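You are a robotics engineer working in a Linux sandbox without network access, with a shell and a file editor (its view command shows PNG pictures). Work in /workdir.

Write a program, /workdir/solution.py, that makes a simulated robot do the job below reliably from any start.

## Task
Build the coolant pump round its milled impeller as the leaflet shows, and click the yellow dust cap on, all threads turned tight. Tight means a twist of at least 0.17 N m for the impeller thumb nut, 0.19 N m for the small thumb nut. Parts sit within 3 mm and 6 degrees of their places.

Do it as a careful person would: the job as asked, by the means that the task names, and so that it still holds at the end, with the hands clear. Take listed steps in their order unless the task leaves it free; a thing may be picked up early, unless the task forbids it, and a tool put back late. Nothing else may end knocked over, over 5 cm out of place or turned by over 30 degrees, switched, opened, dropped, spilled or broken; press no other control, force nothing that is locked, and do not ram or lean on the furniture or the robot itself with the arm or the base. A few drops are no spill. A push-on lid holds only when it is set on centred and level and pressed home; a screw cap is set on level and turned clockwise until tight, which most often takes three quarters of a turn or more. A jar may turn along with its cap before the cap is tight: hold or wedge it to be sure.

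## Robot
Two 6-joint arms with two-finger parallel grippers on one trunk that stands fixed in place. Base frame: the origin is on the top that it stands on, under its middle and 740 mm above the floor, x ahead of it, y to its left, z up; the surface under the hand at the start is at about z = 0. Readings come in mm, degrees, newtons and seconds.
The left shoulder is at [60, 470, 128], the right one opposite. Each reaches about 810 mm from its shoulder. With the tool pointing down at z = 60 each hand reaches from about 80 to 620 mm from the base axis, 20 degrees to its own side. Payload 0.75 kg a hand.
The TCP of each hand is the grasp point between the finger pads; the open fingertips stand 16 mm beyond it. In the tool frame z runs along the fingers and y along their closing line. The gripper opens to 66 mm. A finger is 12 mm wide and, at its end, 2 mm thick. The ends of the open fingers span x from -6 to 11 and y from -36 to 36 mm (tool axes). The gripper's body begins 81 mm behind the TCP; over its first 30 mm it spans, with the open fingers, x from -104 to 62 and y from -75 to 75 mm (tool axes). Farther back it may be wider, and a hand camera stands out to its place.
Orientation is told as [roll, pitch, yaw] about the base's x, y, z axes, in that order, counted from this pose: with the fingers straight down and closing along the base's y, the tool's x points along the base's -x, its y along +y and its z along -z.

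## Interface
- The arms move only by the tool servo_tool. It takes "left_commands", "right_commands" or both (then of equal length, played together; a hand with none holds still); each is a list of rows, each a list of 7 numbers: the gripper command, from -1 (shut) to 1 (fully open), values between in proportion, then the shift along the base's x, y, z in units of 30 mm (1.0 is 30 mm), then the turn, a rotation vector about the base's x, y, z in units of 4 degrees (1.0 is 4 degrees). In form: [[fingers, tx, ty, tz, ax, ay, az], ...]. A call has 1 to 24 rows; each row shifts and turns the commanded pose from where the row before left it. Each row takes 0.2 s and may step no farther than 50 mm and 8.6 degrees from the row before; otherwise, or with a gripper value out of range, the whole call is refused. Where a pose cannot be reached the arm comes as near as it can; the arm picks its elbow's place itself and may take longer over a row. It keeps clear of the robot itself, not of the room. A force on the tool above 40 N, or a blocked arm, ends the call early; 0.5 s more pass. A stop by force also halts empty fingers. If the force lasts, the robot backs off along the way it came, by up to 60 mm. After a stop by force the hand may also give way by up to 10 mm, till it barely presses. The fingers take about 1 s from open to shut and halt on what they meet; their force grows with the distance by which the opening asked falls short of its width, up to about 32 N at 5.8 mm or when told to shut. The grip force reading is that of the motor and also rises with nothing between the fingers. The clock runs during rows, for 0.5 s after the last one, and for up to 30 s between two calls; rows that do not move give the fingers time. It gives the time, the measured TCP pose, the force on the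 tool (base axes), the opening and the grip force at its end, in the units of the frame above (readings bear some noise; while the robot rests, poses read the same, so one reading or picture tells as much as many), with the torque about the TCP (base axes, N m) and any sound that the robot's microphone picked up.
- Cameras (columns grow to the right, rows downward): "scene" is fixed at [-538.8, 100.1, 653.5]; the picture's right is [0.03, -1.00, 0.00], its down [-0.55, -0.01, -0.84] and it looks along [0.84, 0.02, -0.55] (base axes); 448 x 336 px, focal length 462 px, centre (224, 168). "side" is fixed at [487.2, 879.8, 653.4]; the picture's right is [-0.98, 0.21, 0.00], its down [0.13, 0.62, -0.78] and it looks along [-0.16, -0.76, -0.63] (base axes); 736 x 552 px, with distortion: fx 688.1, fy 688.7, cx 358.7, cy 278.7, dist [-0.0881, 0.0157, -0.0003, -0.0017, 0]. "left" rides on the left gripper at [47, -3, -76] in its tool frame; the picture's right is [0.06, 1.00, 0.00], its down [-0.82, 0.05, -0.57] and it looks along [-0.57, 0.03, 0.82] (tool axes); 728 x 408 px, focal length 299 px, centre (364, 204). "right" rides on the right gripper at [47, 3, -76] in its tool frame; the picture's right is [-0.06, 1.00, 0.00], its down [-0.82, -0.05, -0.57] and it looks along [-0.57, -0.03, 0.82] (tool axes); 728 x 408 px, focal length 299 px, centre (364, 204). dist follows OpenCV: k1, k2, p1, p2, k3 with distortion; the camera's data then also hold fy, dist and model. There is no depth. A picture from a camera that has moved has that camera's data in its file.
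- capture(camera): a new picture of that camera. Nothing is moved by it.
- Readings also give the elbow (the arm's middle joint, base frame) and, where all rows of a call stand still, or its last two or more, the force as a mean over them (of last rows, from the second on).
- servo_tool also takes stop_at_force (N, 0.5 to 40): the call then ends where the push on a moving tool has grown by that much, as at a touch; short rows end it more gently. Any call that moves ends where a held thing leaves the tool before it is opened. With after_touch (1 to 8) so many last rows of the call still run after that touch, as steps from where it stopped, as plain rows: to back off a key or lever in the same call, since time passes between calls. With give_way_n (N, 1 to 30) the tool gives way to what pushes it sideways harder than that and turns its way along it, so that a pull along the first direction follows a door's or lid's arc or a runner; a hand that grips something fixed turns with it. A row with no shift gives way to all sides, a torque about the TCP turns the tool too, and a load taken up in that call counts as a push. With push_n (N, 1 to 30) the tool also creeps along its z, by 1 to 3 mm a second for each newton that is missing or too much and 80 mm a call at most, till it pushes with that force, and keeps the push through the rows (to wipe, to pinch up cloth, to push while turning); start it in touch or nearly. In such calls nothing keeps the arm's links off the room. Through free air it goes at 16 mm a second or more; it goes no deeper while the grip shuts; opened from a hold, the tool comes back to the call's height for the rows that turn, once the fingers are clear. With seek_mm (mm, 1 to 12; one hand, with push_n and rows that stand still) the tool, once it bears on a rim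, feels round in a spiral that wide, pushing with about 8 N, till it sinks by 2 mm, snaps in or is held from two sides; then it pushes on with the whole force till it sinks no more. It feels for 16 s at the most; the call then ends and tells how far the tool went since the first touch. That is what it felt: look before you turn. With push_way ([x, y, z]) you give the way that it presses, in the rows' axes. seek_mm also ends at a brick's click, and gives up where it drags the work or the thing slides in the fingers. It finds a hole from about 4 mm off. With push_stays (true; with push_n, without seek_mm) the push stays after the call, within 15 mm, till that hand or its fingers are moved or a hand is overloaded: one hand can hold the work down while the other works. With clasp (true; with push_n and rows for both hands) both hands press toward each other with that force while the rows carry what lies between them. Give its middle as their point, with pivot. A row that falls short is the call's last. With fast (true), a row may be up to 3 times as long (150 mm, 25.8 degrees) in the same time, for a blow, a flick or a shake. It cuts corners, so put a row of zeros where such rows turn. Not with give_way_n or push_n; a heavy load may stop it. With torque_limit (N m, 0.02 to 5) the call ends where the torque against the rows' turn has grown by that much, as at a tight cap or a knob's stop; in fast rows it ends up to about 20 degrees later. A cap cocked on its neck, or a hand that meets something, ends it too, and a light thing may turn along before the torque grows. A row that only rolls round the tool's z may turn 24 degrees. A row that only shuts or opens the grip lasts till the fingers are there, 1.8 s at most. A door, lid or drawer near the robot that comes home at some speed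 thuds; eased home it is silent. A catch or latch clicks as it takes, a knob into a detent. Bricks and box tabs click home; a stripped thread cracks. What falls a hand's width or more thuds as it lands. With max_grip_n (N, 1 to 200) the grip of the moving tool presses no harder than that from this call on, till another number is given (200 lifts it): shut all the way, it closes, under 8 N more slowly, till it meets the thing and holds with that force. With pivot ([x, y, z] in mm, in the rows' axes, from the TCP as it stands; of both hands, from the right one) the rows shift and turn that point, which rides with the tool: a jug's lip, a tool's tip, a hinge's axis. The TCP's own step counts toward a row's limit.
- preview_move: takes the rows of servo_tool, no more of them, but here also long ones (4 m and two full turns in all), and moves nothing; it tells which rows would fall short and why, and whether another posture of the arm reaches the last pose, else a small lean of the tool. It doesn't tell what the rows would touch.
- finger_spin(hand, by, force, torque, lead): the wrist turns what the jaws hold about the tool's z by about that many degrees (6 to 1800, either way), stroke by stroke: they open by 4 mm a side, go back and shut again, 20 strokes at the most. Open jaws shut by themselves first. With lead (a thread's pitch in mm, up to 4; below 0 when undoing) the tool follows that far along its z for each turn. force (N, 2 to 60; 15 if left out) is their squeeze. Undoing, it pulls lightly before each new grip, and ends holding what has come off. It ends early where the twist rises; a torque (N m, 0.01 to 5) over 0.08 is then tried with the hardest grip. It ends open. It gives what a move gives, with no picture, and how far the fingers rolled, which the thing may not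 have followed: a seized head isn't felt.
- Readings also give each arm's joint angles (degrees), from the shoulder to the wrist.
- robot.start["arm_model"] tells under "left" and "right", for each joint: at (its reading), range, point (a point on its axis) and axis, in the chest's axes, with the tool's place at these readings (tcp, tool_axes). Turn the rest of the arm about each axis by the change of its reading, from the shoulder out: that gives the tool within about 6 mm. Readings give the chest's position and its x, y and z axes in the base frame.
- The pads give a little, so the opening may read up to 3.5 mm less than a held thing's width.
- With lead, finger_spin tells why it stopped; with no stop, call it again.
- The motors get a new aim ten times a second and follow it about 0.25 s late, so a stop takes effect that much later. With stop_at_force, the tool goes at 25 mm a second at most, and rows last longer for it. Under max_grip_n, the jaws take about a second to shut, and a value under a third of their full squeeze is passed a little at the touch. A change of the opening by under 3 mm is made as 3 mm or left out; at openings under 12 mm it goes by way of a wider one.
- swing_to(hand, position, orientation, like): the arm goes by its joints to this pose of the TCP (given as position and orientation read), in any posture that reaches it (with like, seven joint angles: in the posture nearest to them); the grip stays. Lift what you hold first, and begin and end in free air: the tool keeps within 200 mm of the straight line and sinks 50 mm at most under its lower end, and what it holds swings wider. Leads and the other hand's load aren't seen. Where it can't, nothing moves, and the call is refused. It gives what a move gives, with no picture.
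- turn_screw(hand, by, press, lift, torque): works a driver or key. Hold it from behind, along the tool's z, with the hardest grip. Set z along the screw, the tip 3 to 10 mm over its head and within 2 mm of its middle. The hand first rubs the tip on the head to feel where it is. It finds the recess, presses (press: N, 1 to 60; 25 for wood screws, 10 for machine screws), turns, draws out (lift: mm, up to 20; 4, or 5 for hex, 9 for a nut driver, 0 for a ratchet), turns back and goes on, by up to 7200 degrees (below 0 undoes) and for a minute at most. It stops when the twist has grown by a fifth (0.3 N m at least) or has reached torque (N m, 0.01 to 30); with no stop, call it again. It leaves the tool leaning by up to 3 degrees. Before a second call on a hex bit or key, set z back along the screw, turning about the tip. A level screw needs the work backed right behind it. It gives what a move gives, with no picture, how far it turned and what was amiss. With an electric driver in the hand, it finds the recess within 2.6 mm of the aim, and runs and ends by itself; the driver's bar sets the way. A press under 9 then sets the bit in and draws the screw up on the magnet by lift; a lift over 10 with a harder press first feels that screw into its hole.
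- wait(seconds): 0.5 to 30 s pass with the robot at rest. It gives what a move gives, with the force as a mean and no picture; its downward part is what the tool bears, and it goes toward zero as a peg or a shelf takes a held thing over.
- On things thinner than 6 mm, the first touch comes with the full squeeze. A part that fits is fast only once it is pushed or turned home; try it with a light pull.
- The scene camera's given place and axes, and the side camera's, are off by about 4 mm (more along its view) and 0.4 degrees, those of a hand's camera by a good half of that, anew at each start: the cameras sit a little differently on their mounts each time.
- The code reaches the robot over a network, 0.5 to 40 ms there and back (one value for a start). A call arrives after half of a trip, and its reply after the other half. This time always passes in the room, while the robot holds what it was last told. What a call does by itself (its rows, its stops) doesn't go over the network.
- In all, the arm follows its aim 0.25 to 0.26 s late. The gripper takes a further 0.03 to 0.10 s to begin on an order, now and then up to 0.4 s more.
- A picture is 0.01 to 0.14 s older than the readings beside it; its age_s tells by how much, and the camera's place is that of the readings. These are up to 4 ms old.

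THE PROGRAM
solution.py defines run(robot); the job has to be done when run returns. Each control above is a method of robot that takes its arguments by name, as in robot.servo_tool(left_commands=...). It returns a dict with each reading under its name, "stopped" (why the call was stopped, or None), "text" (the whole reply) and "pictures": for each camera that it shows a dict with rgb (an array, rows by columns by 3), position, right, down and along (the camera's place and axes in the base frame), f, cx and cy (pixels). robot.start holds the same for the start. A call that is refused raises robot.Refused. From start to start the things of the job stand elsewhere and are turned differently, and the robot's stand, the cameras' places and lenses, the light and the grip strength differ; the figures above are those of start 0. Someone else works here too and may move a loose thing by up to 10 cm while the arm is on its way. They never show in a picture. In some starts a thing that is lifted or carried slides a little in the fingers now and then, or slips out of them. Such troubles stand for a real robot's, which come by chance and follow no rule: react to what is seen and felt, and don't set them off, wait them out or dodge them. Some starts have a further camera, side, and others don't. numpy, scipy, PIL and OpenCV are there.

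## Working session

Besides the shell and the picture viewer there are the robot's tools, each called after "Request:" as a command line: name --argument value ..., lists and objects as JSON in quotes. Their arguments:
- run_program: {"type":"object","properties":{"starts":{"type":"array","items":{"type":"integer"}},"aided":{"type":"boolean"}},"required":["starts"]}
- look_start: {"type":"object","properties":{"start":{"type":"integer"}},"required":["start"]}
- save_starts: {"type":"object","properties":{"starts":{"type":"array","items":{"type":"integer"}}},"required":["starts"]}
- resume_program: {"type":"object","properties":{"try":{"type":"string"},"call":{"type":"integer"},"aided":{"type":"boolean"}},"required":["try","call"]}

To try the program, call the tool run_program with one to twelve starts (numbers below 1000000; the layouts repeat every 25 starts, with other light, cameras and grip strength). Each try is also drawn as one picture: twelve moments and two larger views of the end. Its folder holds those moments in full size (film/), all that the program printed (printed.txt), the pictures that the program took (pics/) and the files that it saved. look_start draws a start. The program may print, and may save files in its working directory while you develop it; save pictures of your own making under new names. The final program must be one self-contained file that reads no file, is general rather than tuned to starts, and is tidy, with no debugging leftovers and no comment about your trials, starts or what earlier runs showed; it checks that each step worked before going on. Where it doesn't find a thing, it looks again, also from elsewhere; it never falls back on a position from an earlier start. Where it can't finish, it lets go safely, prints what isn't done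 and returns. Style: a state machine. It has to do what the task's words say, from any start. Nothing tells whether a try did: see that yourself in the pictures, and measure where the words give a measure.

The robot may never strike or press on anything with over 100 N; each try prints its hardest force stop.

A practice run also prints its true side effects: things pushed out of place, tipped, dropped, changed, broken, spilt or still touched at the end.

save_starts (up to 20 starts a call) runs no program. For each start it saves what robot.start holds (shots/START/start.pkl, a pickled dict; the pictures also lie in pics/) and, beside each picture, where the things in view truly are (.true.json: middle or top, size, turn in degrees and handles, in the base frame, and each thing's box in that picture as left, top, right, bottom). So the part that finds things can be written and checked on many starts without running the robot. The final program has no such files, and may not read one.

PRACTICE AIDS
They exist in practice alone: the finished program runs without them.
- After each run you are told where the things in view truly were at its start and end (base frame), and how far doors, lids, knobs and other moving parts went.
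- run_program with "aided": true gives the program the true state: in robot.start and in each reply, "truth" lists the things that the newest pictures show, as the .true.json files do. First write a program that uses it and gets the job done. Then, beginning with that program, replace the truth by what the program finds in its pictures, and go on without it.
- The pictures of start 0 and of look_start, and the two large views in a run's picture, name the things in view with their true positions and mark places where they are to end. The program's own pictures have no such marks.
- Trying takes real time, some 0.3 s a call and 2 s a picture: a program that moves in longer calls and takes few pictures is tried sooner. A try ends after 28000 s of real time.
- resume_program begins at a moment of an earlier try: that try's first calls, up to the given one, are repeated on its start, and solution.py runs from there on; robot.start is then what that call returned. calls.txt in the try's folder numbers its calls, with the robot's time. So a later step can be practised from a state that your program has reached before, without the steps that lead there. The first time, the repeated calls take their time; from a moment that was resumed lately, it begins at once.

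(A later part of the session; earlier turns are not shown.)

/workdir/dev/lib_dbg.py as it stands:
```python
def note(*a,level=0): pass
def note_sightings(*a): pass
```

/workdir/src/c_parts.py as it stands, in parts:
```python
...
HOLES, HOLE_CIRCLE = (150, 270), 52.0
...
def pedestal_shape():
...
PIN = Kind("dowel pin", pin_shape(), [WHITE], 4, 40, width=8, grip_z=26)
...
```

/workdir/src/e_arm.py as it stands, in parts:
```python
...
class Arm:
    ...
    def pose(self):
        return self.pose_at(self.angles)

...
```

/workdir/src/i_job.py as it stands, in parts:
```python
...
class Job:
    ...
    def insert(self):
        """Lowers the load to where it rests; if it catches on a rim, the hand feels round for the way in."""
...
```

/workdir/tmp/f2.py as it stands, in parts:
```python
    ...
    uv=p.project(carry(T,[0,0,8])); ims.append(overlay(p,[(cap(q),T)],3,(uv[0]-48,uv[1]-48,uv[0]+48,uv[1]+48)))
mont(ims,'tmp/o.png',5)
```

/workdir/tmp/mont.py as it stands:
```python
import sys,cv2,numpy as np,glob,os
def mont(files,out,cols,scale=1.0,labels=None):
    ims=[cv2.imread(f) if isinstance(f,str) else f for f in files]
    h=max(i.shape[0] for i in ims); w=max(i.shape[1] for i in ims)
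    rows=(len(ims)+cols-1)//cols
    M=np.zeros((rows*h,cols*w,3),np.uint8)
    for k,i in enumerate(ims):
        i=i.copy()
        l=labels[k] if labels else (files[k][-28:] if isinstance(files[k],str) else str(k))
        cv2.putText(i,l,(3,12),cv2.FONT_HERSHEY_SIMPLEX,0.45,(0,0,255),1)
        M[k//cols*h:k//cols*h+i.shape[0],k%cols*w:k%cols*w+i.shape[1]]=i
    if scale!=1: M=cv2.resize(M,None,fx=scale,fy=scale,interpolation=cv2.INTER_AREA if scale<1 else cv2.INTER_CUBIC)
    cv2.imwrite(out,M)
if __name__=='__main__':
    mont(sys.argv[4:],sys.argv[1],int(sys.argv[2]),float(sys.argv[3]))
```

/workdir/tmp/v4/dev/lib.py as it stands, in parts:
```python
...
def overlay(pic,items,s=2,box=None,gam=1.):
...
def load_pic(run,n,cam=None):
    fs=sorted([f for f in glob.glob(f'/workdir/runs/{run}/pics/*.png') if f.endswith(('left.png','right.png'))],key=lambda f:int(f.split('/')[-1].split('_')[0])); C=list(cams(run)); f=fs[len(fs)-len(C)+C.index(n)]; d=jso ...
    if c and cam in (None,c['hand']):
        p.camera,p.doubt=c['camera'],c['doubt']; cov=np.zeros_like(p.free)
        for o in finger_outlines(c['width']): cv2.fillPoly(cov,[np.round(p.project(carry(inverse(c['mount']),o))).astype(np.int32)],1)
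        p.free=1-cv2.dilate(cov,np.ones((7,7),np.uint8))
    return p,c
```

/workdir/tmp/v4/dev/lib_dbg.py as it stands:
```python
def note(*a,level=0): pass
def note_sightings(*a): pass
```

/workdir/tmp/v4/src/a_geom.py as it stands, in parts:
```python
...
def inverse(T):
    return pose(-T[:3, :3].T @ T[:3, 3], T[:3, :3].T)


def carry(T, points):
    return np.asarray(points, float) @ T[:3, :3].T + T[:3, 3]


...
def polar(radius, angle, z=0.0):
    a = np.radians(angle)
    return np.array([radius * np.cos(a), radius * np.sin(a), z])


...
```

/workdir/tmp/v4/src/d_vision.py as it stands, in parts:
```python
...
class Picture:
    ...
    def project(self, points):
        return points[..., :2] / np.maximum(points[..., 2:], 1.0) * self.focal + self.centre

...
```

```bash
cd /workdir; cat src/e_arm.py; cat dev/x_dbg.py
```

```text
# ---------------------------------------------------------------------- arms

def spin(axis, angles):
    """Turns about the y (1) or z (2) axis, for an array of angles."""
    i, j = (axis + 1) % 3, (axis + 2) % 3
    a = np.radians(angles)
    R = np.zeros(a.shape + (3, 3))
    R[..., axis, axis] = 1
    R[..., i, i] = R[..., j, j] = np.cos(a)
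    R[..., j, i] = np.sin(a)
    R[..., i, j] = -np.sin(a)
    return R


class Linkage:
    """An arm's ideal geometry. Its angles are waist, shoulder, elbow, roll, pitch and twist."""

    def __init__(self, model, chest):
        points = np.array(model["point"], float)
        self.shoulder = points[1] + chest
        upper = points[3] - points[1]
        self.upper = rot([0, -model["at"][1], 0]) @ [np.hypot(*upper[:2]) * np.sign(model["at"][1] + 11.2), 0, upper[2]]
        self.fore, self.hand = norm(points[5] - points[3]), norm(model["tcp"] - points[5])

    def joints(self, angles):
        """The elbow, the wrist and the tool's pose, for one set of angles or many."""
        a = np.moveaxis(np.asarray(angles, float), -1, 0)
        waist = spin(2, a[0])
        forearm = waist @ spin(1, a[1] + a[2])
        elbow = self.shoulder + waist @ spin(1, a[1]) @ self.upper
        wrist = elbow + self.fore * forearm[..., 2]
        T = np.zeros(a[0].shape + (4, 4))
        T[..., :3, :3] = forearm @ spin(2, a[3]) @ spin(1, a[4]) @ spin(2, a[5])
        T[..., :3, 3], T[..., 3, 3] = wrist + self.hand * T[..., :3, 2], 1
        return elbow, wrist, T

    def forward(self, angles):
        return self.joints(angles)[2]

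    def solve(self, T):
        """The angles for one pose or many; out of reach, the arm is stretched toward it."""
        x, y, z = np.moveaxis(T[..., :3, 3] - self.hand * T[..., :3, 2] - self.shoulder, -1, 0)
        span, upper, crook = np.sqrt(x * x + y * y + z * z), norm(self.upper), bearing(self.upper[::-2])
        bend = np.arccos(np.clip((span ** 2 - upper ** 2 - self.fore ** 2) / (2 * upper * self.fore), -1, 1))
        lean = np.arctan2(np.hypot(x, y), z) - np.arctan2(self.fore * np.sin(bend), upper + self.fore * np.cos(bend))
        waist, shoulder, elbow = np.degrees(np.arctan2(y, x)), np.degrees(lean) - crook, np.degrees(bend) + crook
        R = np.swapaxes(spin(2, waist) @ spin(1, shoulder + elbow), -1, -2) @ T[..., :3, :3]
        wrist = np.degrees([np.arctan2(R[..., 1, 2], R[..., 0, 2]), np.arccos(np.clip(R[..., 2, 2], -1, 1)),
                            np.arctan2(R[..., 2, 1], -R[..., 2, 0])])
        return np.stack([waist, shoulder, elbow, *wrist], -1)


class Calibration:
    """A Kalman filter that learns, from pictures of the pedestal, where it stands and how the arms err.

    For each arm: six offsets of the joints, six of its foot, and six for the coarseness of the present
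    readings. Then the pedestal's x, y and turn.
    """

    COARSE = 0.045
    SPREAD = [1.0, 0.5, 0.5, 2.0, 2.0, 4.0] + [1.2, 1.2, 1.0, 0.2, 0.2, 0.2] + [COARSE] * 6
    DRIFT = [0.01] * 6 + [0.03] * 3 + [0.005] * 3 + [0] * 6

    def __init__(self):
        self.state = np.zeros(39)
        self.doubt = np.diag(np.r_[self.SPREAD, self.SPREAD, 50, 50, 20] ** 2)

    def errors(self, arm, state=None):
        part = (self.state if state is None else state)[18 * arm.number:]
        foot = pose(arm.linkage.shoulder)
        return part[:6] + part[12:18], nudge(foot, part[6:12]) @ inverse(foot)

    def pedestal(self, state=None):
        x, y, turn = (self.state if state is None else state)[36:]
        return pose([x, y, 0], rot_z(turn))

    def forget(self, numbers, values, spreads):
        self.state[numbers] = values
        self.doubt[numbers, :] = self.doubt[:, numbers] = 0
        self.doubt[numbers, numbers] = np.square(spreads)

    def pedestal_anew(self, T):
        self.forget([36, 37, 38], [T[0, 3], T[1, 3], bearing(T[:3, 0])], [50, 50, 20])

    def pedestal_nudged(self):
        self.doubt[36:, 36:] += np.diag([0.8, 0.8, 0.4]) ** 2

    def joints_moved(self, arm, moved):
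        self.forget(18 * arm.number + 12 + np.flatnonzero(moved), 0, self.COARSE)

    def learn(self, arm, fit, gate):
        """Takes in a fit of the pedestal, unless it is too unlikely. Tells whether it did."""
        def miss(state):
            offsets, foot = self.errors(arm, state)
            camera = foot @ arm.linkage.forward(arm.angles + offsets) @ arm.mount
            return step_between(fit.T, inverse(camera) @ self.pedestal(state))

        noise = 2 * np.linalg.inv(fit.information) + np.diag([0.12, 0.12, 0.2, 0.06, 0.06, 0.04]) ** 2
        doubt = self.doubt + np.diag(np.r_[self.DRIFT, self.DRIFT, 0.05, 0.05, 0.03] ** 2)
        state, J = self.state, np.zeros((6, 39))
        for _ in range(3):
            now = miss(state)
            for i in np.r_[18 * arm.number + np.arange(18), 36:39]:
                J[:, i] = (miss(state + 0.01 * (np.arange(39) == i)) - now) / 0.01
            news, weight = J @ (state - self.state) - now, np.linalg.inv(J @ doubt @ J.T + noise)
            gain = doubt @ J.T @ weight
            state = self.state + gain @ news
        if news @ weight @ news > gate:
            return False
        self.state, self.doubt = state, doubt - gain @ J @ doubt
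        self.doubt = (self.doubt + self.doubt.T) / 2
        return True


class Trouble(Exception):
    """A move did not go as it should."""


class NoWay(Trouble):
    """The robot's own body or its joints bar every way to a pose."""


class Arm:
    """One arm. Poses are true ones, as far as the calibration knows; angles are those of the motors.

    A soft joint with friction rests off its aim: by its droop, and by its play times slack, which is
    1 or -1 after it has moved, less after its aim has turned back, and more while it presses on something.
    """

    FINE = np.array([0.04, 0.08, 0.05, 0.04, 0.04, 0.12])
    LOWEST = np.array([-172, -100, 30, -170, 10, -168])
    HIGHEST = np.array([172, 68, 168, 170, 122, 168])
    OPEN = 66.0

    def __init__(self, robot, hand, calibration):
        self.robot, self.hand, self.calibration = robot, hand, calibration
        self.number = list(MOUNTS).index(hand)
        self.linkage = Linkage(robot.start["arm_model"][hand], np.array(robot.start["chest position"], float))
        self.angles, self.trim = np.zeros(6), np.zeros(6)       # trim is what the model of the droop misses
        self.opening, self.mount, self.calibrated = self.OPEN, MOUNTS[hand], False
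        self.load, self.held = None, None       # the thing in the fingers, and its pose in the tool frame
        self.view = None                        # a picture with open fingers, for judging what others would show
        self.take_readings(robot.start)
        self.aim, self.adrift = self.angles + self.droop(self.angles), True

    def take_readings(self, reply):
        axes = Rotation.from_euler("xyz", reply[self.hand + "_orientation"], degrees=True).as_matrix() @ DOWN
        before, self.angles = self.angles, self.linkage.solve(pose(reply[self.hand + "_position"], axes))
        self.calibration.joints_moved(self, np.abs(self.angles - before) > self.FINE)
        self.width, self.reply = reply[self.hand + "_width"], reply

    def pose_at(self, angles):
        offsets, foot = self.calibration.errors(self)
        return foot @ self.linkage.forward(angles + offsets)

    def angles_for(self, T):
        offsets, foot = self.calibration.errors(self)
        return self.linkage.solve(inverse(foot) @ T) - offsets

    def allows(self, angles):
        return ((angles > self.LOWEST) & (angles < self.HIGHEST)).all(-1) & (angles[..., 2] < 177 + 0.41 * angles[..., 1])

    @property
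    def pose(self):
        return self.pose_at(self.angles)

    def miss(self, T, point):
        """The way from a point of the tool to where it is at pose T."""
        return carry(T, point) - carry(self.pose, point)

    @property
    def torque(self):
        """The twist with which the hand's load resists a clockwise turn."""
        return -float(np.dot(self.reply[self.hand + "_wrist_torque"], self.linkage.forward(self.angles)[:3, 2]))

    def heard(self, sound):
        return any(line.startswith("heard") and sound in line for line in self.reply["text"].splitlines())

    @property
    def push(self):
        """The force with which the hand presses down."""
        return self.reply[self.hand + "_ft_force"][2]

    def droop(self, angles):
        elbow, wrist, T = self.linkage.joints(angles)
        elbow, wrist, tool = (norm((point - self.linkage.shoulder)[:2]) for point in (elbow, wrist, T[:3, 3]))
        elbow *= np.sign(angles[1] + bearing(self.linkage.upper[::-2]))
        weight = self.load.kind.weight if self.load else 0
        return np.array([0, -0.0028 * wrist - weight * tool / 2300,
                         -0.00115 * (wrist - elbow) - weight * (tool - elbow) / 4000, 0, -0.06, 0])

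    def play(self, angles):
        radius = norm((self.linkage.joints(angles)[1] - self.linkage.shoulder)[:2])
        return np.array([0.12, 0.27 + 0.0019 * radius, 0.46, 0.1, 0.24, 0.16])

    def aim_for(self, angles, slack):
        return angles + self.droop(angles) + self.trim + slack * self.play(angles)

    @property
    def slack(self):
        return (self.aim - self.aim_for(self.angles, 0)) / self.play(self.angles)

    def balls(self, angles, width, load=True):
        """The middles and radii of balls that fill the arm, the hand and its load, for a list of angles."""
        offsets, foot = self.calibration.errors(self)
        elbow, wrist, T = self.linkage.joints(np.asarray(angles) + offsets)
        hand = hand_balls(width)
        if load and self.load:
            part = self.load.kind.balls()
            hand = np.vstack([hand, np.c_[carry(self.held, part[:, :3]), part[:, 3]]])
        along = np.linspace(0, 1, 6)[:, None]
        middles = np.concatenate([hand[:, :3] @ np.swapaxes(T[:, :3, :3], 1, 2) + T[:, None, :3, 3],
                                  elbow[:, None] * (1 - along) + wrist[:, None] * along], 1)
        return carry(foot, middles), np.r_[hand[:, 3], np.full(6, 38.0)]

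    def look(self):
        return self.mounted(Picture(self.robot.capture(camera=self.hand)["pictures"][self.hand]))

    def mounted(self, picture, width=None):
        """Gives a picture of this hand's camera its place, and masks the fingers."""
        picture.camera, picture.doubt = self.pose @ self.mount, (2, 0.4, 0.4) if self.calibrated else (15, 4, 4)
        covered = np.zeros_like(picture.free)
        for outline in finger_outlines(width or self.width):
            cv2.fillPoly(covered, [np.round(picture.project(carry(inverse(self.mount), outline))).astype(np.int32)], 1)
        picture.free = 1 - cv2.dilate(covered, np.ones((7, 7), np.uint8))
        return picture

    def find_mount(self, picture):
        """Finds from the fingers' outlines how the camera sits on the hand."""
        fit = picture.fit(fingers_shape(self.width), inverse(MOUNTS[self.hand]), (2, 2, 2, 0.25, 0.25, 0.25),
                          reaches=(20, 10, 5, 2.5, 1.5))
        if fit.share > 0.7:
            self.mount = inverse(fit.T)
        return fit.share > 0.7

    def anchor(self):
        """Makes the robot's aim known again after a call that ended early, without moving the arm."""
        if self.adrift:
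            aim = self.aim_for(self.angles, 0)
            T = self.linkage.forward(aim)
            orientation = Rotation.from_matrix(T[:3, :3] @ DOWN).as_euler("xyz", degrees=True)
            try:
                reply = self.robot.swing_to(hand=self.hand, position=T[:3, 3].tolist(), orientation=orientation.tolist(),
                                            like=list(self.reply[self.hand + "_joint angles"]))
            except self.robot.Refused:
                return
            self.take_readings(reply)
            self.aim, self.adrift = aim, bool(reply["stopped"])

    def rows(self, aims):
        poses = self.linkage.forward(np.array(aims))
        return [[self.opening / 33 - 1, *((B[:3, 3] - A[:3, 3]) / 30).tolist(),
                 *(rotvec(B[:3, :3] @ A[:3, :3].T) / 4).tolist()] for A, B in zip(poses, poses[1:])]

    def reaches(self, path):
        """Asks the robot whether it can go through a list of angles."""
        self.anchor()
        path = np.array([self.angles, *path])[np.unique(np.linspace(0, len(path), 25).round().astype(int))]
        rows = self.rows([self.aim, *(self.aim_for(b, np.sign(b - a)) for a, b in zip(path, path[1:]))])
        text = self.robot.preview_move(**{self.hand + "_commands": rows})["text"]
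        if "fall short" in text: note("  preview", text[:260].replace("\n", " "))  #dbg
        return "fall short" not in text

    def send(self, aims, told=np.zeros(6), way=np.zeros(6), **options):
        """Takes the aim through a list of angles, so that the joints move as told, at last in the given way.

        Tells whether the call ran to its end.
        """
        start = self.angles
        reply = self.robot.servo_tool(**{self.hand + "_commands": self.rows([self.aim, *aims])}, **options)
        self.take_readings(reply)
        self.calibration.joints_moved(self, np.abs(told) > self.FINE)
        if reply["stopped"] or "short by" in reply["text"]:
            note("  stopped:", reply["stopped"] or [l[:400] for l in reply["text"].splitlines() if "short by" in l], level=2 if options else 0)  #dbg
            self.aim, self.adrift = self.angles, True
            self.check_load()
            return False
        JOINTS.append((SPY.n, self.hand, self.aim, aims[-1], start, self.angles, told, self.trim, self.droop(self.angles), self.reply[self.hand + "_ft_force"], len(aims)))  #dbg
        self.aim = aims[-1]
        free = (np.abs(told) > 0.1) & (np.abs(self.angles - start - told) < 0.4 * np.abs(told))
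        limit = 0.1 + 0.4 * self.play(self.angles)
        self.trim = np.clip(self.trim + free * (self.aim - self.aim_for(self.angles, way)), -limit, limit)
        self.check_load()
        return True

    def check_load(self):
        if self.load and (self.width < 0.4 * self.load.kind.width or "held thing left" in (self.reply["stopped"] or "")):
            raise Trouble(f"the {self.load.kind.name} has slipped out of the fingers")

    def bridge(self, start, end, shift=46, turn=8):
        """Angles from start to end that lie a row apart at most."""
        step = step_between(*self.linkage.forward(np.array([start, end])))
        return list(np.linspace(start, end, int(max(norm(step[:3]) / shift, norm(step[3:]) / turn)) + 2)[1:])

    def follow(self, path):
        """Takes the joints through a list of angles, making up for the play wherever one turns back."""
        self.anchor()
        path = list(path)
        while path:
            start, slack, reached, aims = self.angles, np.clip(self.slack, -1, 1), self.angles, []
            while path and len(aims) < 20:
                step = path.pop(0) - reached
                moving = np.abs(step) > self.FINE
                slack, reached = np.where(moving, np.sign(step), slack), reached + step * moving
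                aims += self.bridge(aims[-1] if aims else self.aim, self.aim_for(reached, slack))
            if not self.send(aims[:24], reached - start, slack):
                return False
        return True

    def sweep(self, stations):
        """A smooth list of angles through the stations, a row apart."""
        stations = np.array([self.angles, *stations])
        fine = np.vstack([np.linspace(a, b, 12, endpoint=False) for a, b in zip(stations, stations[1:])] + [stations[-1]])
        poses = self.linkage.forward(fine)
        shifts = norm(np.diff(poses[:, :3, 3], axis=0), axis=1)
        turns = norm(rotvec(poses[1:, :3, :3] @ np.swapaxes(poses[:-1, :3, :3], 1, 2)), axis=1)
        rows = np.r_[0, np.cumsum(np.maximum(shifts / 40, turns / 7) + 1e-9)]
        marks = np.linspace(0, 1, int(rows[-1]) + 3)
        marks = rows[-1] * np.interp(marks, (0, marks[1], marks[-2], 1), (0, marks[1] / 2, (marks[-2] + 1) / 2, 1))
        return np.array([np.interp(marks[1:], rows, column) for column in fine.T]).T

    def glide(self, T, pace=12.0):
        """Goes to a pose along a straight line, by pace mm a row."""
        start = self.pose
        step = step_between(start, T)
        count = int(max(norm(step[:3]) / pace, norm(step[3:]) / 6)) + 1
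        return self.follow([self.angles_for(nudge(start, step * (k + 1) / count)) for k in range(count)])

    def rise(self, height, pace=10.0):
        """Goes straight up till the tool is that high."""
        goal = shifted(self.pose, [0, 0, height - self.pose[2, 3]])
        for _ in range(3):
            if self.pose[2, 3] < height - 5:
                self.glide(goal, pace)

    def creep(self, step, pace=3.0):
        """Shifts the tool without turning it. Only the waist's play is made up for, so that this
        is exact as long as the tool goes on sinking."""
        self.anchor()
        goal = self.angles_for(shifted(self.pose, step))
        now, then = self.linkage.forward(np.array([self.angles, goal]))[:, :3, 3]
        step, told, slack = then - now, goal - self.angles, self.slack[0]
        if abs(told[0]) > self.FINE[0] and np.sign(told[0]) * slack < 1:
            step += np.cross(UP, now - self.linkage.shoulder) * np.radians((np.sign(told[0]) - slack) * self.play(goal)[0])
        start, count = self.linkage.forward(self.aim), min(int(norm(step) / pace) + 1, 24)
        return self.send([self.linkage.solve(shifted(start, step * (k + 1) / count)) for k in range(count)],
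                         told, np.sign(told))

    def ease(self, slack=0.9):
        """Takes back so much of the aim that the tool no longer presses."""
        self.anchor()
        self.send(self.bridge(self.aim, self.aim_for(self.angles, np.clip(self.slack, -slack, slack)), shift=4))

    def twist(self, by, pace=23.0, **options):
        """Turns the last joint alone, by pace degrees a row; clockwise from above is positive."""
        self.anchor()
        turn = np.array([0, 0, 0, 0, 0, by])
        return self.send(np.linspace(self.aim, self.aim + turn, int(abs(by) / pace) + 2)[1:], turn, np.sign(turn), **options)

    def seek(self, force):
        """Lets the robot feel round for the hole beneath the load, and push it in."""
        self.send([self.aim], push_n=force, seek_mm=3, push_way=[0, 0, -1])
        self.aim, self.adrift = self.aim_for(self.angles, 0), True

    def grip(self, opening, force=200):
        self.opening = float(np.clip(opening, 0, self.OPEN))
        self.send([self.aim], max_grip_n=force)




# ---- development harness
import pickle,time,sys
np.set_printoptions(suppress=True,precision=1,linewidth=220)
KINDS={'shaft seal':SEAL,'bronze spacer':SPACER,'milled impeller':IMPELLER,'dowel pin':PIN,'pump casing':CASING,'inlet cover':COVER,'impeller thumb nut':IMPELLER_NUT,'dust cap':CAP,'small thumb nut':NUT,'dowel holder':HOLDER}
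class Spy:
    def __init__(s,robot): s.r=robot; s.start=robot.start; s.Refused=robot.Refused; s.truth=robot.start.get('truth'); s.n=0; s.last=robot.start; s.cams=[]
    def __getattr__(s,name):
        f=getattr(s.r,name)
        def g(**k):
            try: r=f(**k)
            except s.Refused as e: s.n+=1; note('REFUSED',name,str(e)[:300]); raise
            s.n+=1; s.last=r
            if r.get('truth'): s.truth=r['truth']
            if sounds(r): note('SOUND',sounds(r))
            return r
        return g
def sounds(r): return [l[:120] for l in r.get('text','').split('\n') if 'sound' in l.lower() or 'heard' in l.lower()]
JOINTS=[]; SPY=None; LOG=None; CAMS=[]; _print=print
def note(*a,level=0):
    s=f'[{SPY.n}] '+' '.join(f'{x:.2f}' if isinstance(x,float) else str(x) for x in a)
    LOG.write(f'{level} {s}\n'); LOG.flush()
    if level<0: _print(s)
def print(*a): note(*a,level=-1)
def note_sightings(pic,seen):
    note('  sees',', '.join(f'{t.kind.name.split()[0]}-{t.kind.name.split()[-1]}{round(tilt_of(t.kind.lie)) or str()} {t.T[0,3]:.0f},{t.T[1,3]:.0f}{(chr(44)+str(round(t.T[2,3])))*(t.kind.upright is PIN)} {t.likeness:.2f}/{t.scale:.1f}' for t in seen),level=1)
def note_truth(job):
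    tr=SPY.truth
    if not tr: return
    p=[t for t in tr if t['name']=='pump pedestal']
    if not p: return
    P=pose([*p[0]['centre'][:2],0],rot_z(p[0]['yaw'])); c=carry(P@job.seat,[0,0,8])
    ts=[t for t in tr if KINDS.get(t['name']) is job.step.kind]
    if ts:
        t=min(ts,key=lambda t:norm(t['centre']-c)); note('   truth',t['name'],carry(inverse(P),t['centre']),t['foot_top_z'],'tilt',t['tilt'],'ped',p[0]['centre'][:2],p[0]['yaw'])
class _P(pickle.Pickler):
    def persistent_id(s,o):
        if isinstance(o,Spy): return ('robot',)
        if isinstance(o,Kind) and o.name!='pedestal': return ('kind',o.name)+(() if o.upright is o else (o.upright.fallen.index(o),))
        if isinstance(o,Step): return ('step',STEPS.index(o))
        if isinstance(o,type) and globals().get(o.__name__) is o and o.__module__==__name__: return ('class',o.__name__)
class _U(pickle.Unpickler):
    def persistent_load(s,p):
        if p[0]=='robot': return SPY
        if p[0]=='step': return STEPS[p[1]]
        if p[0]=='kind': k=[k for k in globals().values() if isinstance(k,Kind) and k.name==p[1]][0]; return k.fallen[p[2]] if p[2:] else k
        return globals()[p[1]]
def note_state(job,state):
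    name=state.__name__
    note('==',name,job.step.kind.name if job.steps else '',f"t={SPY.last.get('time',0):.0f}",level=0)
    if name in ('next_step','recover','align','screw','press','find_pedestal','check','insert','pick','set_down'):
        for v in [a.view for a in job.arms]: v._edge_maps=v._colours=None; v.rgb=v.tone=None
        for a in job.arms: a.reply={k:v for k,v in a.reply.items() if k!='pictures'}
        with open(f'ck_{SPY.n}.pkl','wb') as f: _P(f).dump((SPY.n,SPY.truth,job,name))
    if name==STOP_AT[0] and len(STEPS)-len(job.steps)>=STOP_AT[1]: raise SystemExit
_look=Arm.look
def _logged(arm):
    p=_look(arm); CAMS.append(dict(n=SPY.n,hand=arm.hand,camera=p.camera,mount=arm.mount,width=arm.width,ped=arm.calibration.pedestal(),held=arm.held if arm.load else None,load=arm.load and arm.load.kind.name,truth=SPY.truth,doubt=p.doubt)); return p
Arm.look=_logged
def run(robot):
    global SPY,LOG
    SPY=Spy(robot); LOG=open('log.txt','w'); t0=time.process_time()
    try:
        if FROM: SPY.n,SPY.truth,job,name=_U(open(FROM,'rb')).load(); job.__dict__={**dict(turned=0.,fast=False),**job.__dict__}; job.room.__dict__={**Room(job.arms).__dict__,**job.room.__dict__}; (experiment(job) if 'experiment' in globals() else job.run(getattr(job,name)))
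        else: experiment(Job(SPY)) if 'experiment' in globals() else Job(SPY).run()
    except SystemExit: pass
    except Exception:
        import traceback; note(traceback.format_exc()[-900:],level=-1)
    finally: pickle.dump(CAMS,open('cams.pkl','wb')); pickle.dump(JOINTS,open('joints.pkl','wb')); _print('calls',SPY.n,'cpu',round(time.process_time()-t0))
```

```bash
cd /workdir; grep -h "CHECK" runs/02[4-8]_*/log.txt | awk '{k=$4" "$5; for(i=1;i<=NF;i++){if($i=="share")s=$(i+1); if($i=="n")n=$(i+1)}; print k, s, n}' | sort | awk '{k=$1" "$2; a[k]=a[k]" "$3"/"$4} END{for(k in a) print k":"a[k]}' | cut -c1-900; echo; grep -n "CHECK" runs/026_start319/log.txt | cut -c1-200
```

```text
small thumb: 0.72/55 0.77/54 0.77/54 0.77/55 0.77/55 0.77/55 0.78/54 0.78/54 0.79/54 0.79/54 0.79/55 0.79/55 0.80/54 0.80/55 0.80/55 0.81/54 0.81/54 0.81/55 0.82/54 0.82/54 0.82/54 0.82/54 0.82/54 0.82/55 0.83/54 0.83/55 0.84/54 0.84/54 0.84/54 0.84/54 0.85/54 0.85/55 0.86/55
dowel pin: 0.17/24 0.20/24 0.21/24 0.32/23 0.33/23 0.38/23 0.42/24 0.43/24 0.43/24 0.46/35 0.54/24 0.63/28 0.65/20 0.65/24 0.66/23 0.66/24 0.67/24 0.67/24 0.69/14 0.69/24 0.70/24 0.72/16 0.74/24 0.75/15 0.76/11 0.76/24 0.78/24 0.78/24 0.80/13 0.80/24 0.80/24 0.81/14 0.83/17 0.83/24 0.84/22 0.84/22 0.84/22 0.90/24
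bronze spacer: 0.77/31 0.77/36 0.78/32 0.79/34 0.81/32 0.81/32 0.81/37 0.82/37 0.84/38 0.86/32 0.86/36 0.96/32
impeller thumb: 0.63/39 0.67/39 0.69/38 0.69/39 0.72/39 0.73/39 0.73/39 0.73/39 0.74/39 0.74/39 0.75/37 0.76/39
dust cap: 0.83/47 0.83/50 0.83/50 0.84/50 0.86/49 0.86/50 0.86/50 0.87/45 0.87/49 0.87/50
inlet cover: 0.71/94 0.72/79 0.80/111 0.81/84 0.81/95 0.82/78 0.84/72 0.85/80 0.87/82 0.89/80 0.92/107
impeller share: 0.53/65 0.58/62 0.58/65 0.60/62 0.63/65 0.63/65 0.67/65 0.68/65 0.68/66 0.68/66 0.69/65 0.81/66
shaft seal: 0.71/34 0.72/30 0.73/27 0.75/32 0.75/34 0.76/33 0.76/34 0.78/27 0.80/34 0.81/34 0.82/26 0.83/34
casing share: 0.85/102 0.86/110 0.87/105 0.88/122 0.88/97 0.89/105 0.89/106 0.90/114 0.90/124 0.91/105 0.91/86

76:0 [84]  CHECK shaft seal share 0.78 n 27 [ 0.4 -0.2 -0.8 -0.2 -0.2 -0. ] seat 0.78 others 0.74
128:0 [137]  CHECK bronze spacer share 0.81 n 37 [-0.1  0.5  1.  -0.4 -0.4  0. ] seat 0.81 others 0.81
172:0 [183]  CHECK dowel pin share 0.80 n 24 [ 0.1 -0.3 -0.2 -0.2 -0.1  0. ] seat 0.80 others 0.64
220:0 [221]  CHECK dowel pin share 0.63 n 28 [-0.   0.4  8.6 -1.  -0.7  0. ] seat 0.35 others 0.63
244:0 [240]  CHECK dowel pin share 0.42 n 24 [-0.1 -0.2  0.  -0.5 -0.8 -0. ] seat 0.42 others 0.41
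247:0 [243]  CHECK dowel pin share 0.33 n 23 [ 0.2 -0.   0.2  0.1  0.6 -0. ] seat 0.33 others 0.32
250:0 [246]  CHECK dowel pin share 0.17 n 24 [-0.1  0.   0.1 -0.  -0.1 -0. ] seat 0.17 others 0.23
253:0 [250]  CHECK dowel pin share 0.75 n 15 [-0.9 -0.3 13.9  0.8  0.3 -0. ] seat 0.61 others 0.75
262:0 [264]  CHECK dowel pin share 0.43 n 24 [-0.4 -0.3 -0.2  0.5 -0.4  0. ] seat 0.43 others 0.41
265:0 [267]  CHECK dowel pin share 0.32 n 23 [ 0.3 -0.   0.3  0.1  0.6 -0. ] seat 0.32 others 0.30
268:0 [270]  CHECK dowel pin share 0.21 n 24 [ 0.3  0.1  0.1 -0.1  0.4 -0. ] seat 0.21 others 0.25
271:0 [274]  CHECK dowel pin share 0.80 n 13 [-1.  -0.5 13.7  0.4  0.1 -0. ] seat 0.72 others 0.80
280:0 [288]  CHECK dowel pin share 0.46 n 35 [-0.8 -0.9 14.1 -0.6  0.6  0. ] seat 0.37 others 0.46
289:0 [302]  CHECK dowel pin share 0.43 n 24 [-0.2 -0.1 -0.   0.4  0.   0. ] seat 0.43 others 0.44
292:0 [305]  CHECK dowel pin share 0.38 n 23 [ 0.1  0.1  0.3 -0.   0.6  0. ] seat 0.38 others 0.33
295:0 [308]  CHECK dowel pin share 0.20 n 24 [ 0.4  0.2  0.3 -0.3  0.5  0. ] seat 0.20 others 0.23
298:0 [312]  CHECK dowel pin share 0.76 n 11 [-1.  -0.4 13.8  0.5  0.1 -0. ] seat 0.00 others 0.76
```

```bash
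cd /workdir; cat dev/lib.py | head -80; cat dev/ck.py; grep -n "CHECK dowel" runs/02[4-8]_*/log.txt | awk '$7<0.7 || $9<20' | grep -v start319 | cut -c1-200; sed -n 205,300p runs/026_start319/log.txt | cut -c1-170
```

```text
import sys,glob,pickle,json,time
sys.path.insert(0,'/workdir/tmp')
for _f in sorted(glob.glob('/workdir/src/*.py')): exec(compile(open(_f).read(),_f,'exec'))
np.set_printoptions(suppress=True,precision=2,linewidth=190)
from mont import mont
exec(open('/workdir/dev/lib_dbg.py').read())
def overlay(pic,items,s=2,box=None,gam=1.):
    im=cv2.resize(pic.rgb[:,:,::-1],None,fx=s,fy=s,interpolation=cv2.INTER_CUBIC)
    if gam!=1: im=cv2.convertScaleAbs((im/255.)**gam*255)
    for it in items:
        sh,T=it[:2]; scr=it[2] if len(it)>2 else ()
        _,P,uv,n,w=pic.visible_edges(sh,T,scr)
        if not len(uv): continue
        off,st,br=pic.find_edges(uv,n,1.5)
        for p,o,t in zip(uv,off,st):
            cv2.circle(im,tuple(int(x) for x in np.round(((p+.5)*s-.5)*16)),int(16*max(1,s/3)),(0,255,0) if abs(o)<.8 and t>3 else (0,0,255),-1,cv2.LINE_AA,4)
    if box: im=im[int(box[1]*s):int(box[3]*s),int(box[0]*s):int(box[2]*s)]
    return im
def read_pose(r,h): return pose(r[h+'_position'],Rotation.from_euler('xyz',r[h+'_orientation'],degrees=True).as_matrix()@DOWN)
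def shape_fit(make,par,free,views,rounds=6,reach=(3,2,1.5,1.5,1.5,1.5),spread=(30,30,30,8,8,8),sig=2.,verbose=True):
    """views: list of [pic,T,extra]; joint GN over shape params and poses"""
    par=dict(par); p0=dict(par)
    for it in range(rounds):
        A=np.eye(len(free))/sig**2; bb=np.array([(p0[k]-par[k])/sig**2 for k in free]); sc=[]
        for v in views:
            pic=v[0]; ex=v[2:] ; sh=make(par,*ex)
            f=pic.fit(sh,v[1],spread,reaches=(reach[min(it,len(reach)-1)],)); v[1]=T=f.T; sc.append(f.share)
            idx,P,uv,n,w=pic.visible_edges(sh,T); r=reach[min(it,len(reach)-1)]
            if len(idx)<8: continue
            off,st,br=pic.find_edges(uv,n,r); eye=inverse(T)[:3,3]
            Js=[]
            for k in free:
                P2=make({**par,k:par[k]+.01},*ex).edges(eye)[0][idx]; Js.append(((pic.project(carry(T,P2))-uv)*n).sum(1)/.01)
            Jp=[((pic.project(carry(nudge(T,np.eye(6)[i]*.01),P))-uv)*n).sum(1)/.01 for i in range(6)]+[-br]
            Js=np.array(Js).T; Jp=np.array(Jp).T
            W=w*st**2/(st**2+9)/(1+(off/(r/2.5))**2)**2/.25
            Hp=Jp.T@(Jp*W[:,None])+np.diag(1/np.r_[spread,.25]**2); C=Js.T@(Jp*W[:,None]); Hi=np.linalg.inv(Hp)
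            A+=Js.T@(Js*W[:,None])-C@Hi@C.T; bb+=Js.T@(W*off)-C@Hi@(Jp.T@(W*off))
        d=np.linalg.solve(A,bb)
        for k,x in zip(free,d): par[k]+=x
    if verbose:
        sd=np.sqrt(np.diag(np.linalg.inv(A)))
        print('share',np.round(sc,2)); print(', '.join(f'{k}={par[k]:.2f}±{s:.2f}' for k,s in zip(free,sd)))
    return par
KINDS={'shaft seal':SEAL,'bronze spacer':SPACER,'milled impeller':IMPELLER,'dowel pin':PIN,'pump casing':CASING,'inlet cover':COVER,'impeller thumb nut':IMPELLER_NUT,'dust cap':CAP,'small thumb nut':NUT,'dowel holder':HOLDER}
def judge(thing,truth,tol=30):
    c=[(norm(np.array(t['centre'][:2])-thing.T[:2,3]),t['name']) for t in truth if t['name'] in KINDS and t['name']!='dowel pin']
    d,n=min(c); return ('ok' if KINDS[n] is thing.kind else n) if d<tol else 'none',d
def cams(run): return {c['n']:c for c in pickle.load(open(f'/workdir/runs/{run}/cams.pkl','rb'))}
def load_pic(run,n,cam=None):
    fs=sorted([f for f in glob.glob(f'/workdir/runs/{run}/pics/*.png') if f.endswith(('left.png','right.png'))],key=lambda f:int(f.split('/')[-1].split('_')[0])); C=list(cams(run)); f=fs[len(fs)-len(C)+C.index(n)]; d=json.load(open(f[:-4]+'.json')); d['rgb']=cv2.imread(f)[:,:,::-1]; p=Picture(d); c=cams(run).get(n)
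    if c and cam in (None,c['hand']):
        p.camera,p.doubt=c['camera'],c['doubt']; cov=np.zeros_like(p.free)
        for o in finger_outlines(c['width']): cv2.fillPoly(cov,[np.round(p.project(carry(inverse(c['mount']),o))).astype(np.int32)],1)
        p.free=1-cv2.dilate(cov,np.ones((7,7),np.uint8))
    return p,c
import sys; sys.path.insert(0,'/workdir/dev')
from lib import *
class _U(pickle.Unpickler):
    def persistent_load(s,p):
        if p[0]=='robot': return None
        if p[0]=='step': return STEPS[p[1]]
        if p[0]=='kind': k=[k for k in list(globals().values()) if isinstance(k,Kind) and k.name==p[1]][0].upright; return k.fallen[p[2]] if p[2:] else k
        return globals()[p[1]]
    def find_class(s,m,n):
        import lib
        if hasattr(lib,n) and not m.startswith(('numpy','collections','builtins')): return getattr(lib,n)
        return super().find_class(m,n)
def ck(run,n): return _U(open(f'/workdir/runs/{run}/ck_{n}.pkl','rb')).load()
runs/026_start300/log.txt:226:0 [233]  CHECK dowel pin share 0.72 n 16 [ 0.   0.1 -0.2  0.  -0.  -0. ] seat 0.72 others 0.23
runs/026_start303/log.txt:161:0 [167]  CHECK dowel pin share 0.66 n 24 [-0.4  0.2  0.1  0.3  0.2 -0. ] seat 0.66 others 0.61
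runs/026_start303/log.txt:201:0 [209]  CHECK dowel pin share 0.66 n 23 [-0.3  0.4 -0.3  0.7 -0.2 -0. ] seat 0.66 others 0.50
runs/026_start305/log.txt:218:0 [225]  CHECK dowel pin share 0.65 n 24 [ 0.1 -0.2  0.1 -0.1 -0.3  0. ] seat 0.65 others 0.65
runs/026_start308/log.txt:159:0 [170]  CHECK dowel pin share 0.69 n 14 [-0.2 -0.1  0.3  0.3 -0.2 -0. ] seat 0.69 others 0.26
runs/026_start308/log.txt:199:0 [210]  CHECK dowel pin share 0.65 n 20 [-0.4 -0.3  0.   0.7  0.2  0. ] seat 0.65 others 0.34
runs/026_start315/log.txt:202:0 [215]  CHECK dowel pin share 0.83 n 17 [-0.   0.2 -0.5  0.1 -0.2 -0. ] seat 0.83 others 0.52
runs/026_start315/log.txt:242:0 [255]  CHECK dowel pin share 0.67 n 24 [-0.1 -0.1 -0.1  0.1 -0.1 -0. ] seat 0.67 others 0.65
runs/026_start318/log.txt:155:0 [165]  CHECK dowel pin share 0.69 n 24 [-0.8  0.2  0.2  0.4 -0.1 -0. ] seat 0.69 others 0.64
runs/026_start322/log.txt:176:0 [173]  CHECK dowel pin share 0.67 n 24 [ 0.4 -0.1  0.2  0.  -0.3  0. ] seat 0.67 others 0.72
runs/026_start324/log.txt:168:0 [179]  CHECK dowel pin share 0.81 n 14 [ 0.1 -0.  -0.1  0.2 -0.   0. ] seat 0.81 others 0.29
runs/026_start324/log.txt:226:0 [238]  CHECK dowel pin share 0.54 n 24 [ 0.4  0.1 -0.1  0.   0.   0. ] seat 0.54 others 0.36
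0 [216]   sought [3.  6.1 1.5] [0.8, 5.1, 15.8] time: 233.7
left_position: [205.2, 327.1, 252.7]
left_orientation: [1.2, 1.2, -50.3]
left_ft_force: [0.8, -0.1, 0.1]
left_mean force: [0.55, -0.64, -0.02]
left_wrist_torque: [-0.01, -0.01, 0.02]
left_width: 65.8
left_grasp_force: 0.1
left_joint angles: [45.8, -28.5, 0.0, 112.3, -1.3, 97.3, -4.7]
left_elbow: [-3.0, 535.0, 420.1]
right_position: [242.8, 86.9, 67.9]
right_orientation: [-2.4, -17.3, 6
0 [216] == release dowel pin t=234
0 [220] == check dowel pin t=238
1 [221]   pedestal True share 0.77 n 103 [-0.3  0.3  0.2 -0.  -0.   0. ]
0 [221]  CHECK dowel pin share 0.63 n 28 [-0.   0.4  8.6 -1.  -0.7  0. ] seat 0.35 others 0.63
0 [221]    truth dowel pin [ -5.7 -55.2  60. ] [40.0, 80.0] tilt 0 ped [276.0, 49.0] -135.00
0 [221] == retake dowel pin t=0
3 [221]   route gap 51 ends [50.5 51.3]
1 [224]   pedestal True share 0.75 n 130 [ 0.2 -0.4  0.  -0.1  0.  -0. ]
0 [232]   load share 0.22 [ 0.1 -0.1 -0.   0.1  0.   0. ] w 6.60
0 [232] == insert dowel pin t=0
2 [233]   lower 5.63 [2.1 0.3 8.7] [-2.0, -7.6, 5.1]
1 [234]   lower 5.75 [4.3 0.  8.1] [3.8, 11.0, 14.0]
0 [235]   sought [3.6 8.9 2.6] [2.8, 11.3, 15.0] time: 267.6
left_position: [204.9, 327.4, 252.9]
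left_orientation: [1.2, 1.1, -50.3]
left_ft_force: [-0.8, -0.1, 0.4]
left_mean force: [0.21, -0.33, 0.04]
left_wrist_torque: [0.0, 0.03, 0.06]
left_width: 65.8
left_grasp_force: 0.2
left_joint angles: [45.8, -28.6, 0.0, 112.3, -1.3, 97.3, -4.7]
left_elbow: [-3.9, 534.9, 419.9]
right_position: [243.2, 92.2, 70.1]
right_orientation: [-4.9, -17.3, 64.3
0 [235] == release dowel pin t=268
0 [239] == check dowel pin t=272
1 [240]   pedestal True share 0.80 n 102 [ 0.1 -0.1 -0.2 -0.  -0.1 -0.1]
0 [240]  CHECK dowel pin share 0.42 n 24 [-0.1 -0.2  0.  -0.5 -0.8 -0. ] seat 0.42 others 0.41
3 [240]   route gap 51 ends [ 40.7 100. ]
1 [243]   pedestal True share 0.82 n 204 [ 0.2 -1.  -0.4 -0.2  0.1  0.2]
0 [243]  CHECK dowel pin share 0.33 n 23 [ 0.2 -0.   0.2  0.1  0.6 -0. ] seat 0.33 others 0.32
3 [243]   route gap 74 ends [100.   74.5]
1 [246]   pedestal True share 0.77 n 179 [-0.9  0.1 -0.1 -0.1  0.3 -0.1]
0 [246]  CHECK dowel pin share 0.17 n 24 [-0.1  0.   0.1 -0.  -0.1 -0. ] seat 0.17 others 0.23
3 [246]   route gap 72 ends [72.7 73.5]
1 [250]   pedestal True share 0.77 n 176 [ 0.8 -0.3  0.   0.  -0.2  0.1]
0 [250]  CHECK dowel pin share 0.75 n 15 [-0.9 -0.3 13.9  0.8  0.3 -0. ] seat 0.61 others 0.75
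0 [250]    truth dowel pin [-24.7 -58.7  44. ] [39.0, 49.0] tilt 90 ped [276.0, 49.0] -135.00
0 [250] == retake dowel pin t=0
3 [250]   route gap 37 ends [73.2 37.1]
1 [253]   pedestal True share 0.74 n 137 [-0.3  0.8 -0.1  0.1  0.1 -0.1]
0 [260]   wrong width 0.00
0 [260] == release dowel pin t=294
0 [263] == check dowel pin t=297
1 [264]   pedestal True share 0.74 n 136 [ 0.3  0.1 -0.1 -0.  -0.   0. ]
0 [264]  CHECK dowel pin share 0.43 n 24 [-0.4 -0.3 -0.2  0.5 -0.4  0. ] seat 0.43 others 0.41
3 [264]   route gap 38 ends [ 36. 100.]
1 [267]   pedestal True share 0.83 n 205 [-0.5 -0.6 -0.  -0.2  0.1 -0. ]
0 [267]  CHECK dowel pin share 0.32 n 23 [ 0.3 -0.   0.3  0.1  0.6 -0. ] seat 0.32 others 0.30
3 [267]   route gap 74 ends [100.   74.1]
1 [270]   pedestal True share 0.77 n 178 [-0.6 -0.   0.2 -0.1  0.2  0. ]
0 [270]  CHECK dowel pin share 0.21 n 24 [ 0.3  0.1  0.1 -0.1  0.4 -0. ] seat 0.21 others 0.25
3 [270]   route gap 72 ends [75.  73.4]
1 [274]   pedestal True share 0.78 n 175 [ 0.8 -0.4 -0.2  0.  -0.2  0. ]
0 [274]  CHECK dowel pin share 0.80 n 13 [-1.  -0.5 13.7  0.4  0.1 -0. ] seat 0.72 others 0.80
0 [274]    truth dowel pin [-24.7 -58.7  44. ] [39.0, 49.0] tilt 90 ped [276.0, 49.0] -135.00
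0 [274] == retake dowel pin t=0
3 [274]   route gap 37 ends [75.8 37.4]
1 [277]   pedestal True share 0.74 n 133 [ 0.1  0.7  0.1  0.  -0.  -0.1]
0 [284]   wrong width 0.00
0 [284] == release dowel pin t=320
0 [287] == check dowel pin t=323
1 [288]   pedestal True share 0.77 n 115 [-0.1  0.1 -0.2 -0.1 -0.1 -0. ]
0 [288]  CHECK dowel pin share 0.46 n 35 [-0.8 -0.9 14.1 -0.6  0.6  0. ] seat 0.37 others 0.46
0 [288]    truth dowel pin [-24.7 -58.7  44. ] [39.0, 49.0] tilt 90 ped [276.0, 49.0] -135.00
0 [288] == retake dowel pin t=0
3 [288]   route gap 50 ends [52.4 50.3]
1 [291]   pedestal True share 0.77 n 130 [ 0.3  0.2  0.2  0.  -0.  -0.1]
0 [298]   wrong width 0.00
0 [298] == release dowel pin t=333
0 [301] == check dowel pin t=337
1 [302]   pedestal True share 0.75 n 134 [-0.1  0.2  0.4  0.  -0.   0.1]
0 [302]  CHECK dowel pin share 0.43 n 24 [-0.2 -0.1 -0.   0.4  0.   0. ] seat 0.43 others 0.44
3 [302]   route gap 42 ends [ 39.2 100. ]
1 [305]   pedestal True share 0.81 n 207 [-0.3 -0.5 -0.2 -0.   0.1 -0.1]
0 [305]  CHECK dowel pin share 0.38 n 23 [ 0.1  0.1  0.3 -0.   0.6  0. ] seat 0.38 others 0.33
3 [305]   route gap 74 ends [100.   74.1]
1 [308]   pedestal True share 0.75 n 176 [-0.6 -0.2  0.3 -0.1  0.1 -0. ]
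0 [308]  CHECK dowel pin share 0.20 n 24 [ 0.4  0.2  0.3 -0.3  0.5  0. ] seat 0.20 others 0.23
3 [308]   route gap 72 ends [74.3 73.3]
1 [312]   pedestal True share 0.76 n 172 [ 0.7 -0.1 -0.1 -0.1 -0.1  0.1]
0 [312]  CHECK dowel pin share 0.76 n 11 [-1.  -0.4 13.8  0.5  0.1 -0. ] seat 0.00 others 0.76
0 [312]    truth dowel pin [-24.7 -58.7  44. ] [39.0, 49.0] tilt 90 ped [276.0, 49.0] -135.00
0 [312] == retake dowel pin t=0
```

```bash
cd /workdir; cat tmp/mont.py; cat > tmp/s1.py <<'E'
import sys; sys.path.insert(0,'/workdir/dev')
from lib import *
ims=[]
for run,n,k in [('026_start319',250,1),('026_start319',240,1),('026_start319',288,1),('026_start319',243,1),('026_start324',238,1),('026_start324',179,0),('026_start308',170,0),('026_start305',225,1)]:
    p,c=load_pic(run,n); back=inverse(p.camera)
    best=None
    for a in HOLES:
        T=back@c['ped']@pose(polar(HOLE_CIRCLE,a,26))
        if HOLES.index(a)==k: best=T
    uv=p.project(carry(best,[0,0,30]))
    box=(max(int(uv[0])-50,0),max(int(uv[1])-50,0)); box=(*box,box[0]+100,box[1]+100)
    im=overlay(p,[(PIN.shape,best,[(pedestal_shape(),back@c['ped'])])],s=4,box=box)
    o=np.zeros((400,400,3),np.uint8); o[:im.shape[0],:im.shape[1]]=im; ims.append(o)
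cv2.imwrite('tmp/o.png',np.vstack([np.hstack(ims[:4]),np.hstack(ims[4:])]))
E
python3 tmp/s1.py
```

```text
import sys,cv2,numpy as np,glob,os
def mont(files,out,cols,scale=1.0,labels=None):
    ims=[cv2.imread(f) if isinstance(f,str) else f for f in files]
    h=max(i.shape[0] for i in ims); w=max(i.shape[1] for i in ims)
    rows=(len(ims)+cols-1)//cols
    M=np.zeros((rows*h,cols*w,3),np.uint8)
    for k,i in enumerate(ims):
        i=i.copy()
        l=labels[k] if labels else (files[k][-28:] if isinstance(files[k],str) else str(k))
        cv2.putText(i,l,(3,12),cv2.FONT_HERSHEY_SIMPLEX,0.45,(0,0,255),1)
        M[k//cols*h:k//cols*h+i.shape[0],k%cols*w:k%cols*w+i.shape[1]]=i
    if scale!=1: M=cv2.resize(M,None,fx=scale,fy=scale,interpolation=cv2.INTER_AREA if scale<1 else cv2.INTER_CUBIC)
    cv2.imwrite(out,M)
if __name__=='__main__':
    mont(sys.argv[4:],sys.argv[1],int(sys.argv[2]),float(sys.argv[3]))
```

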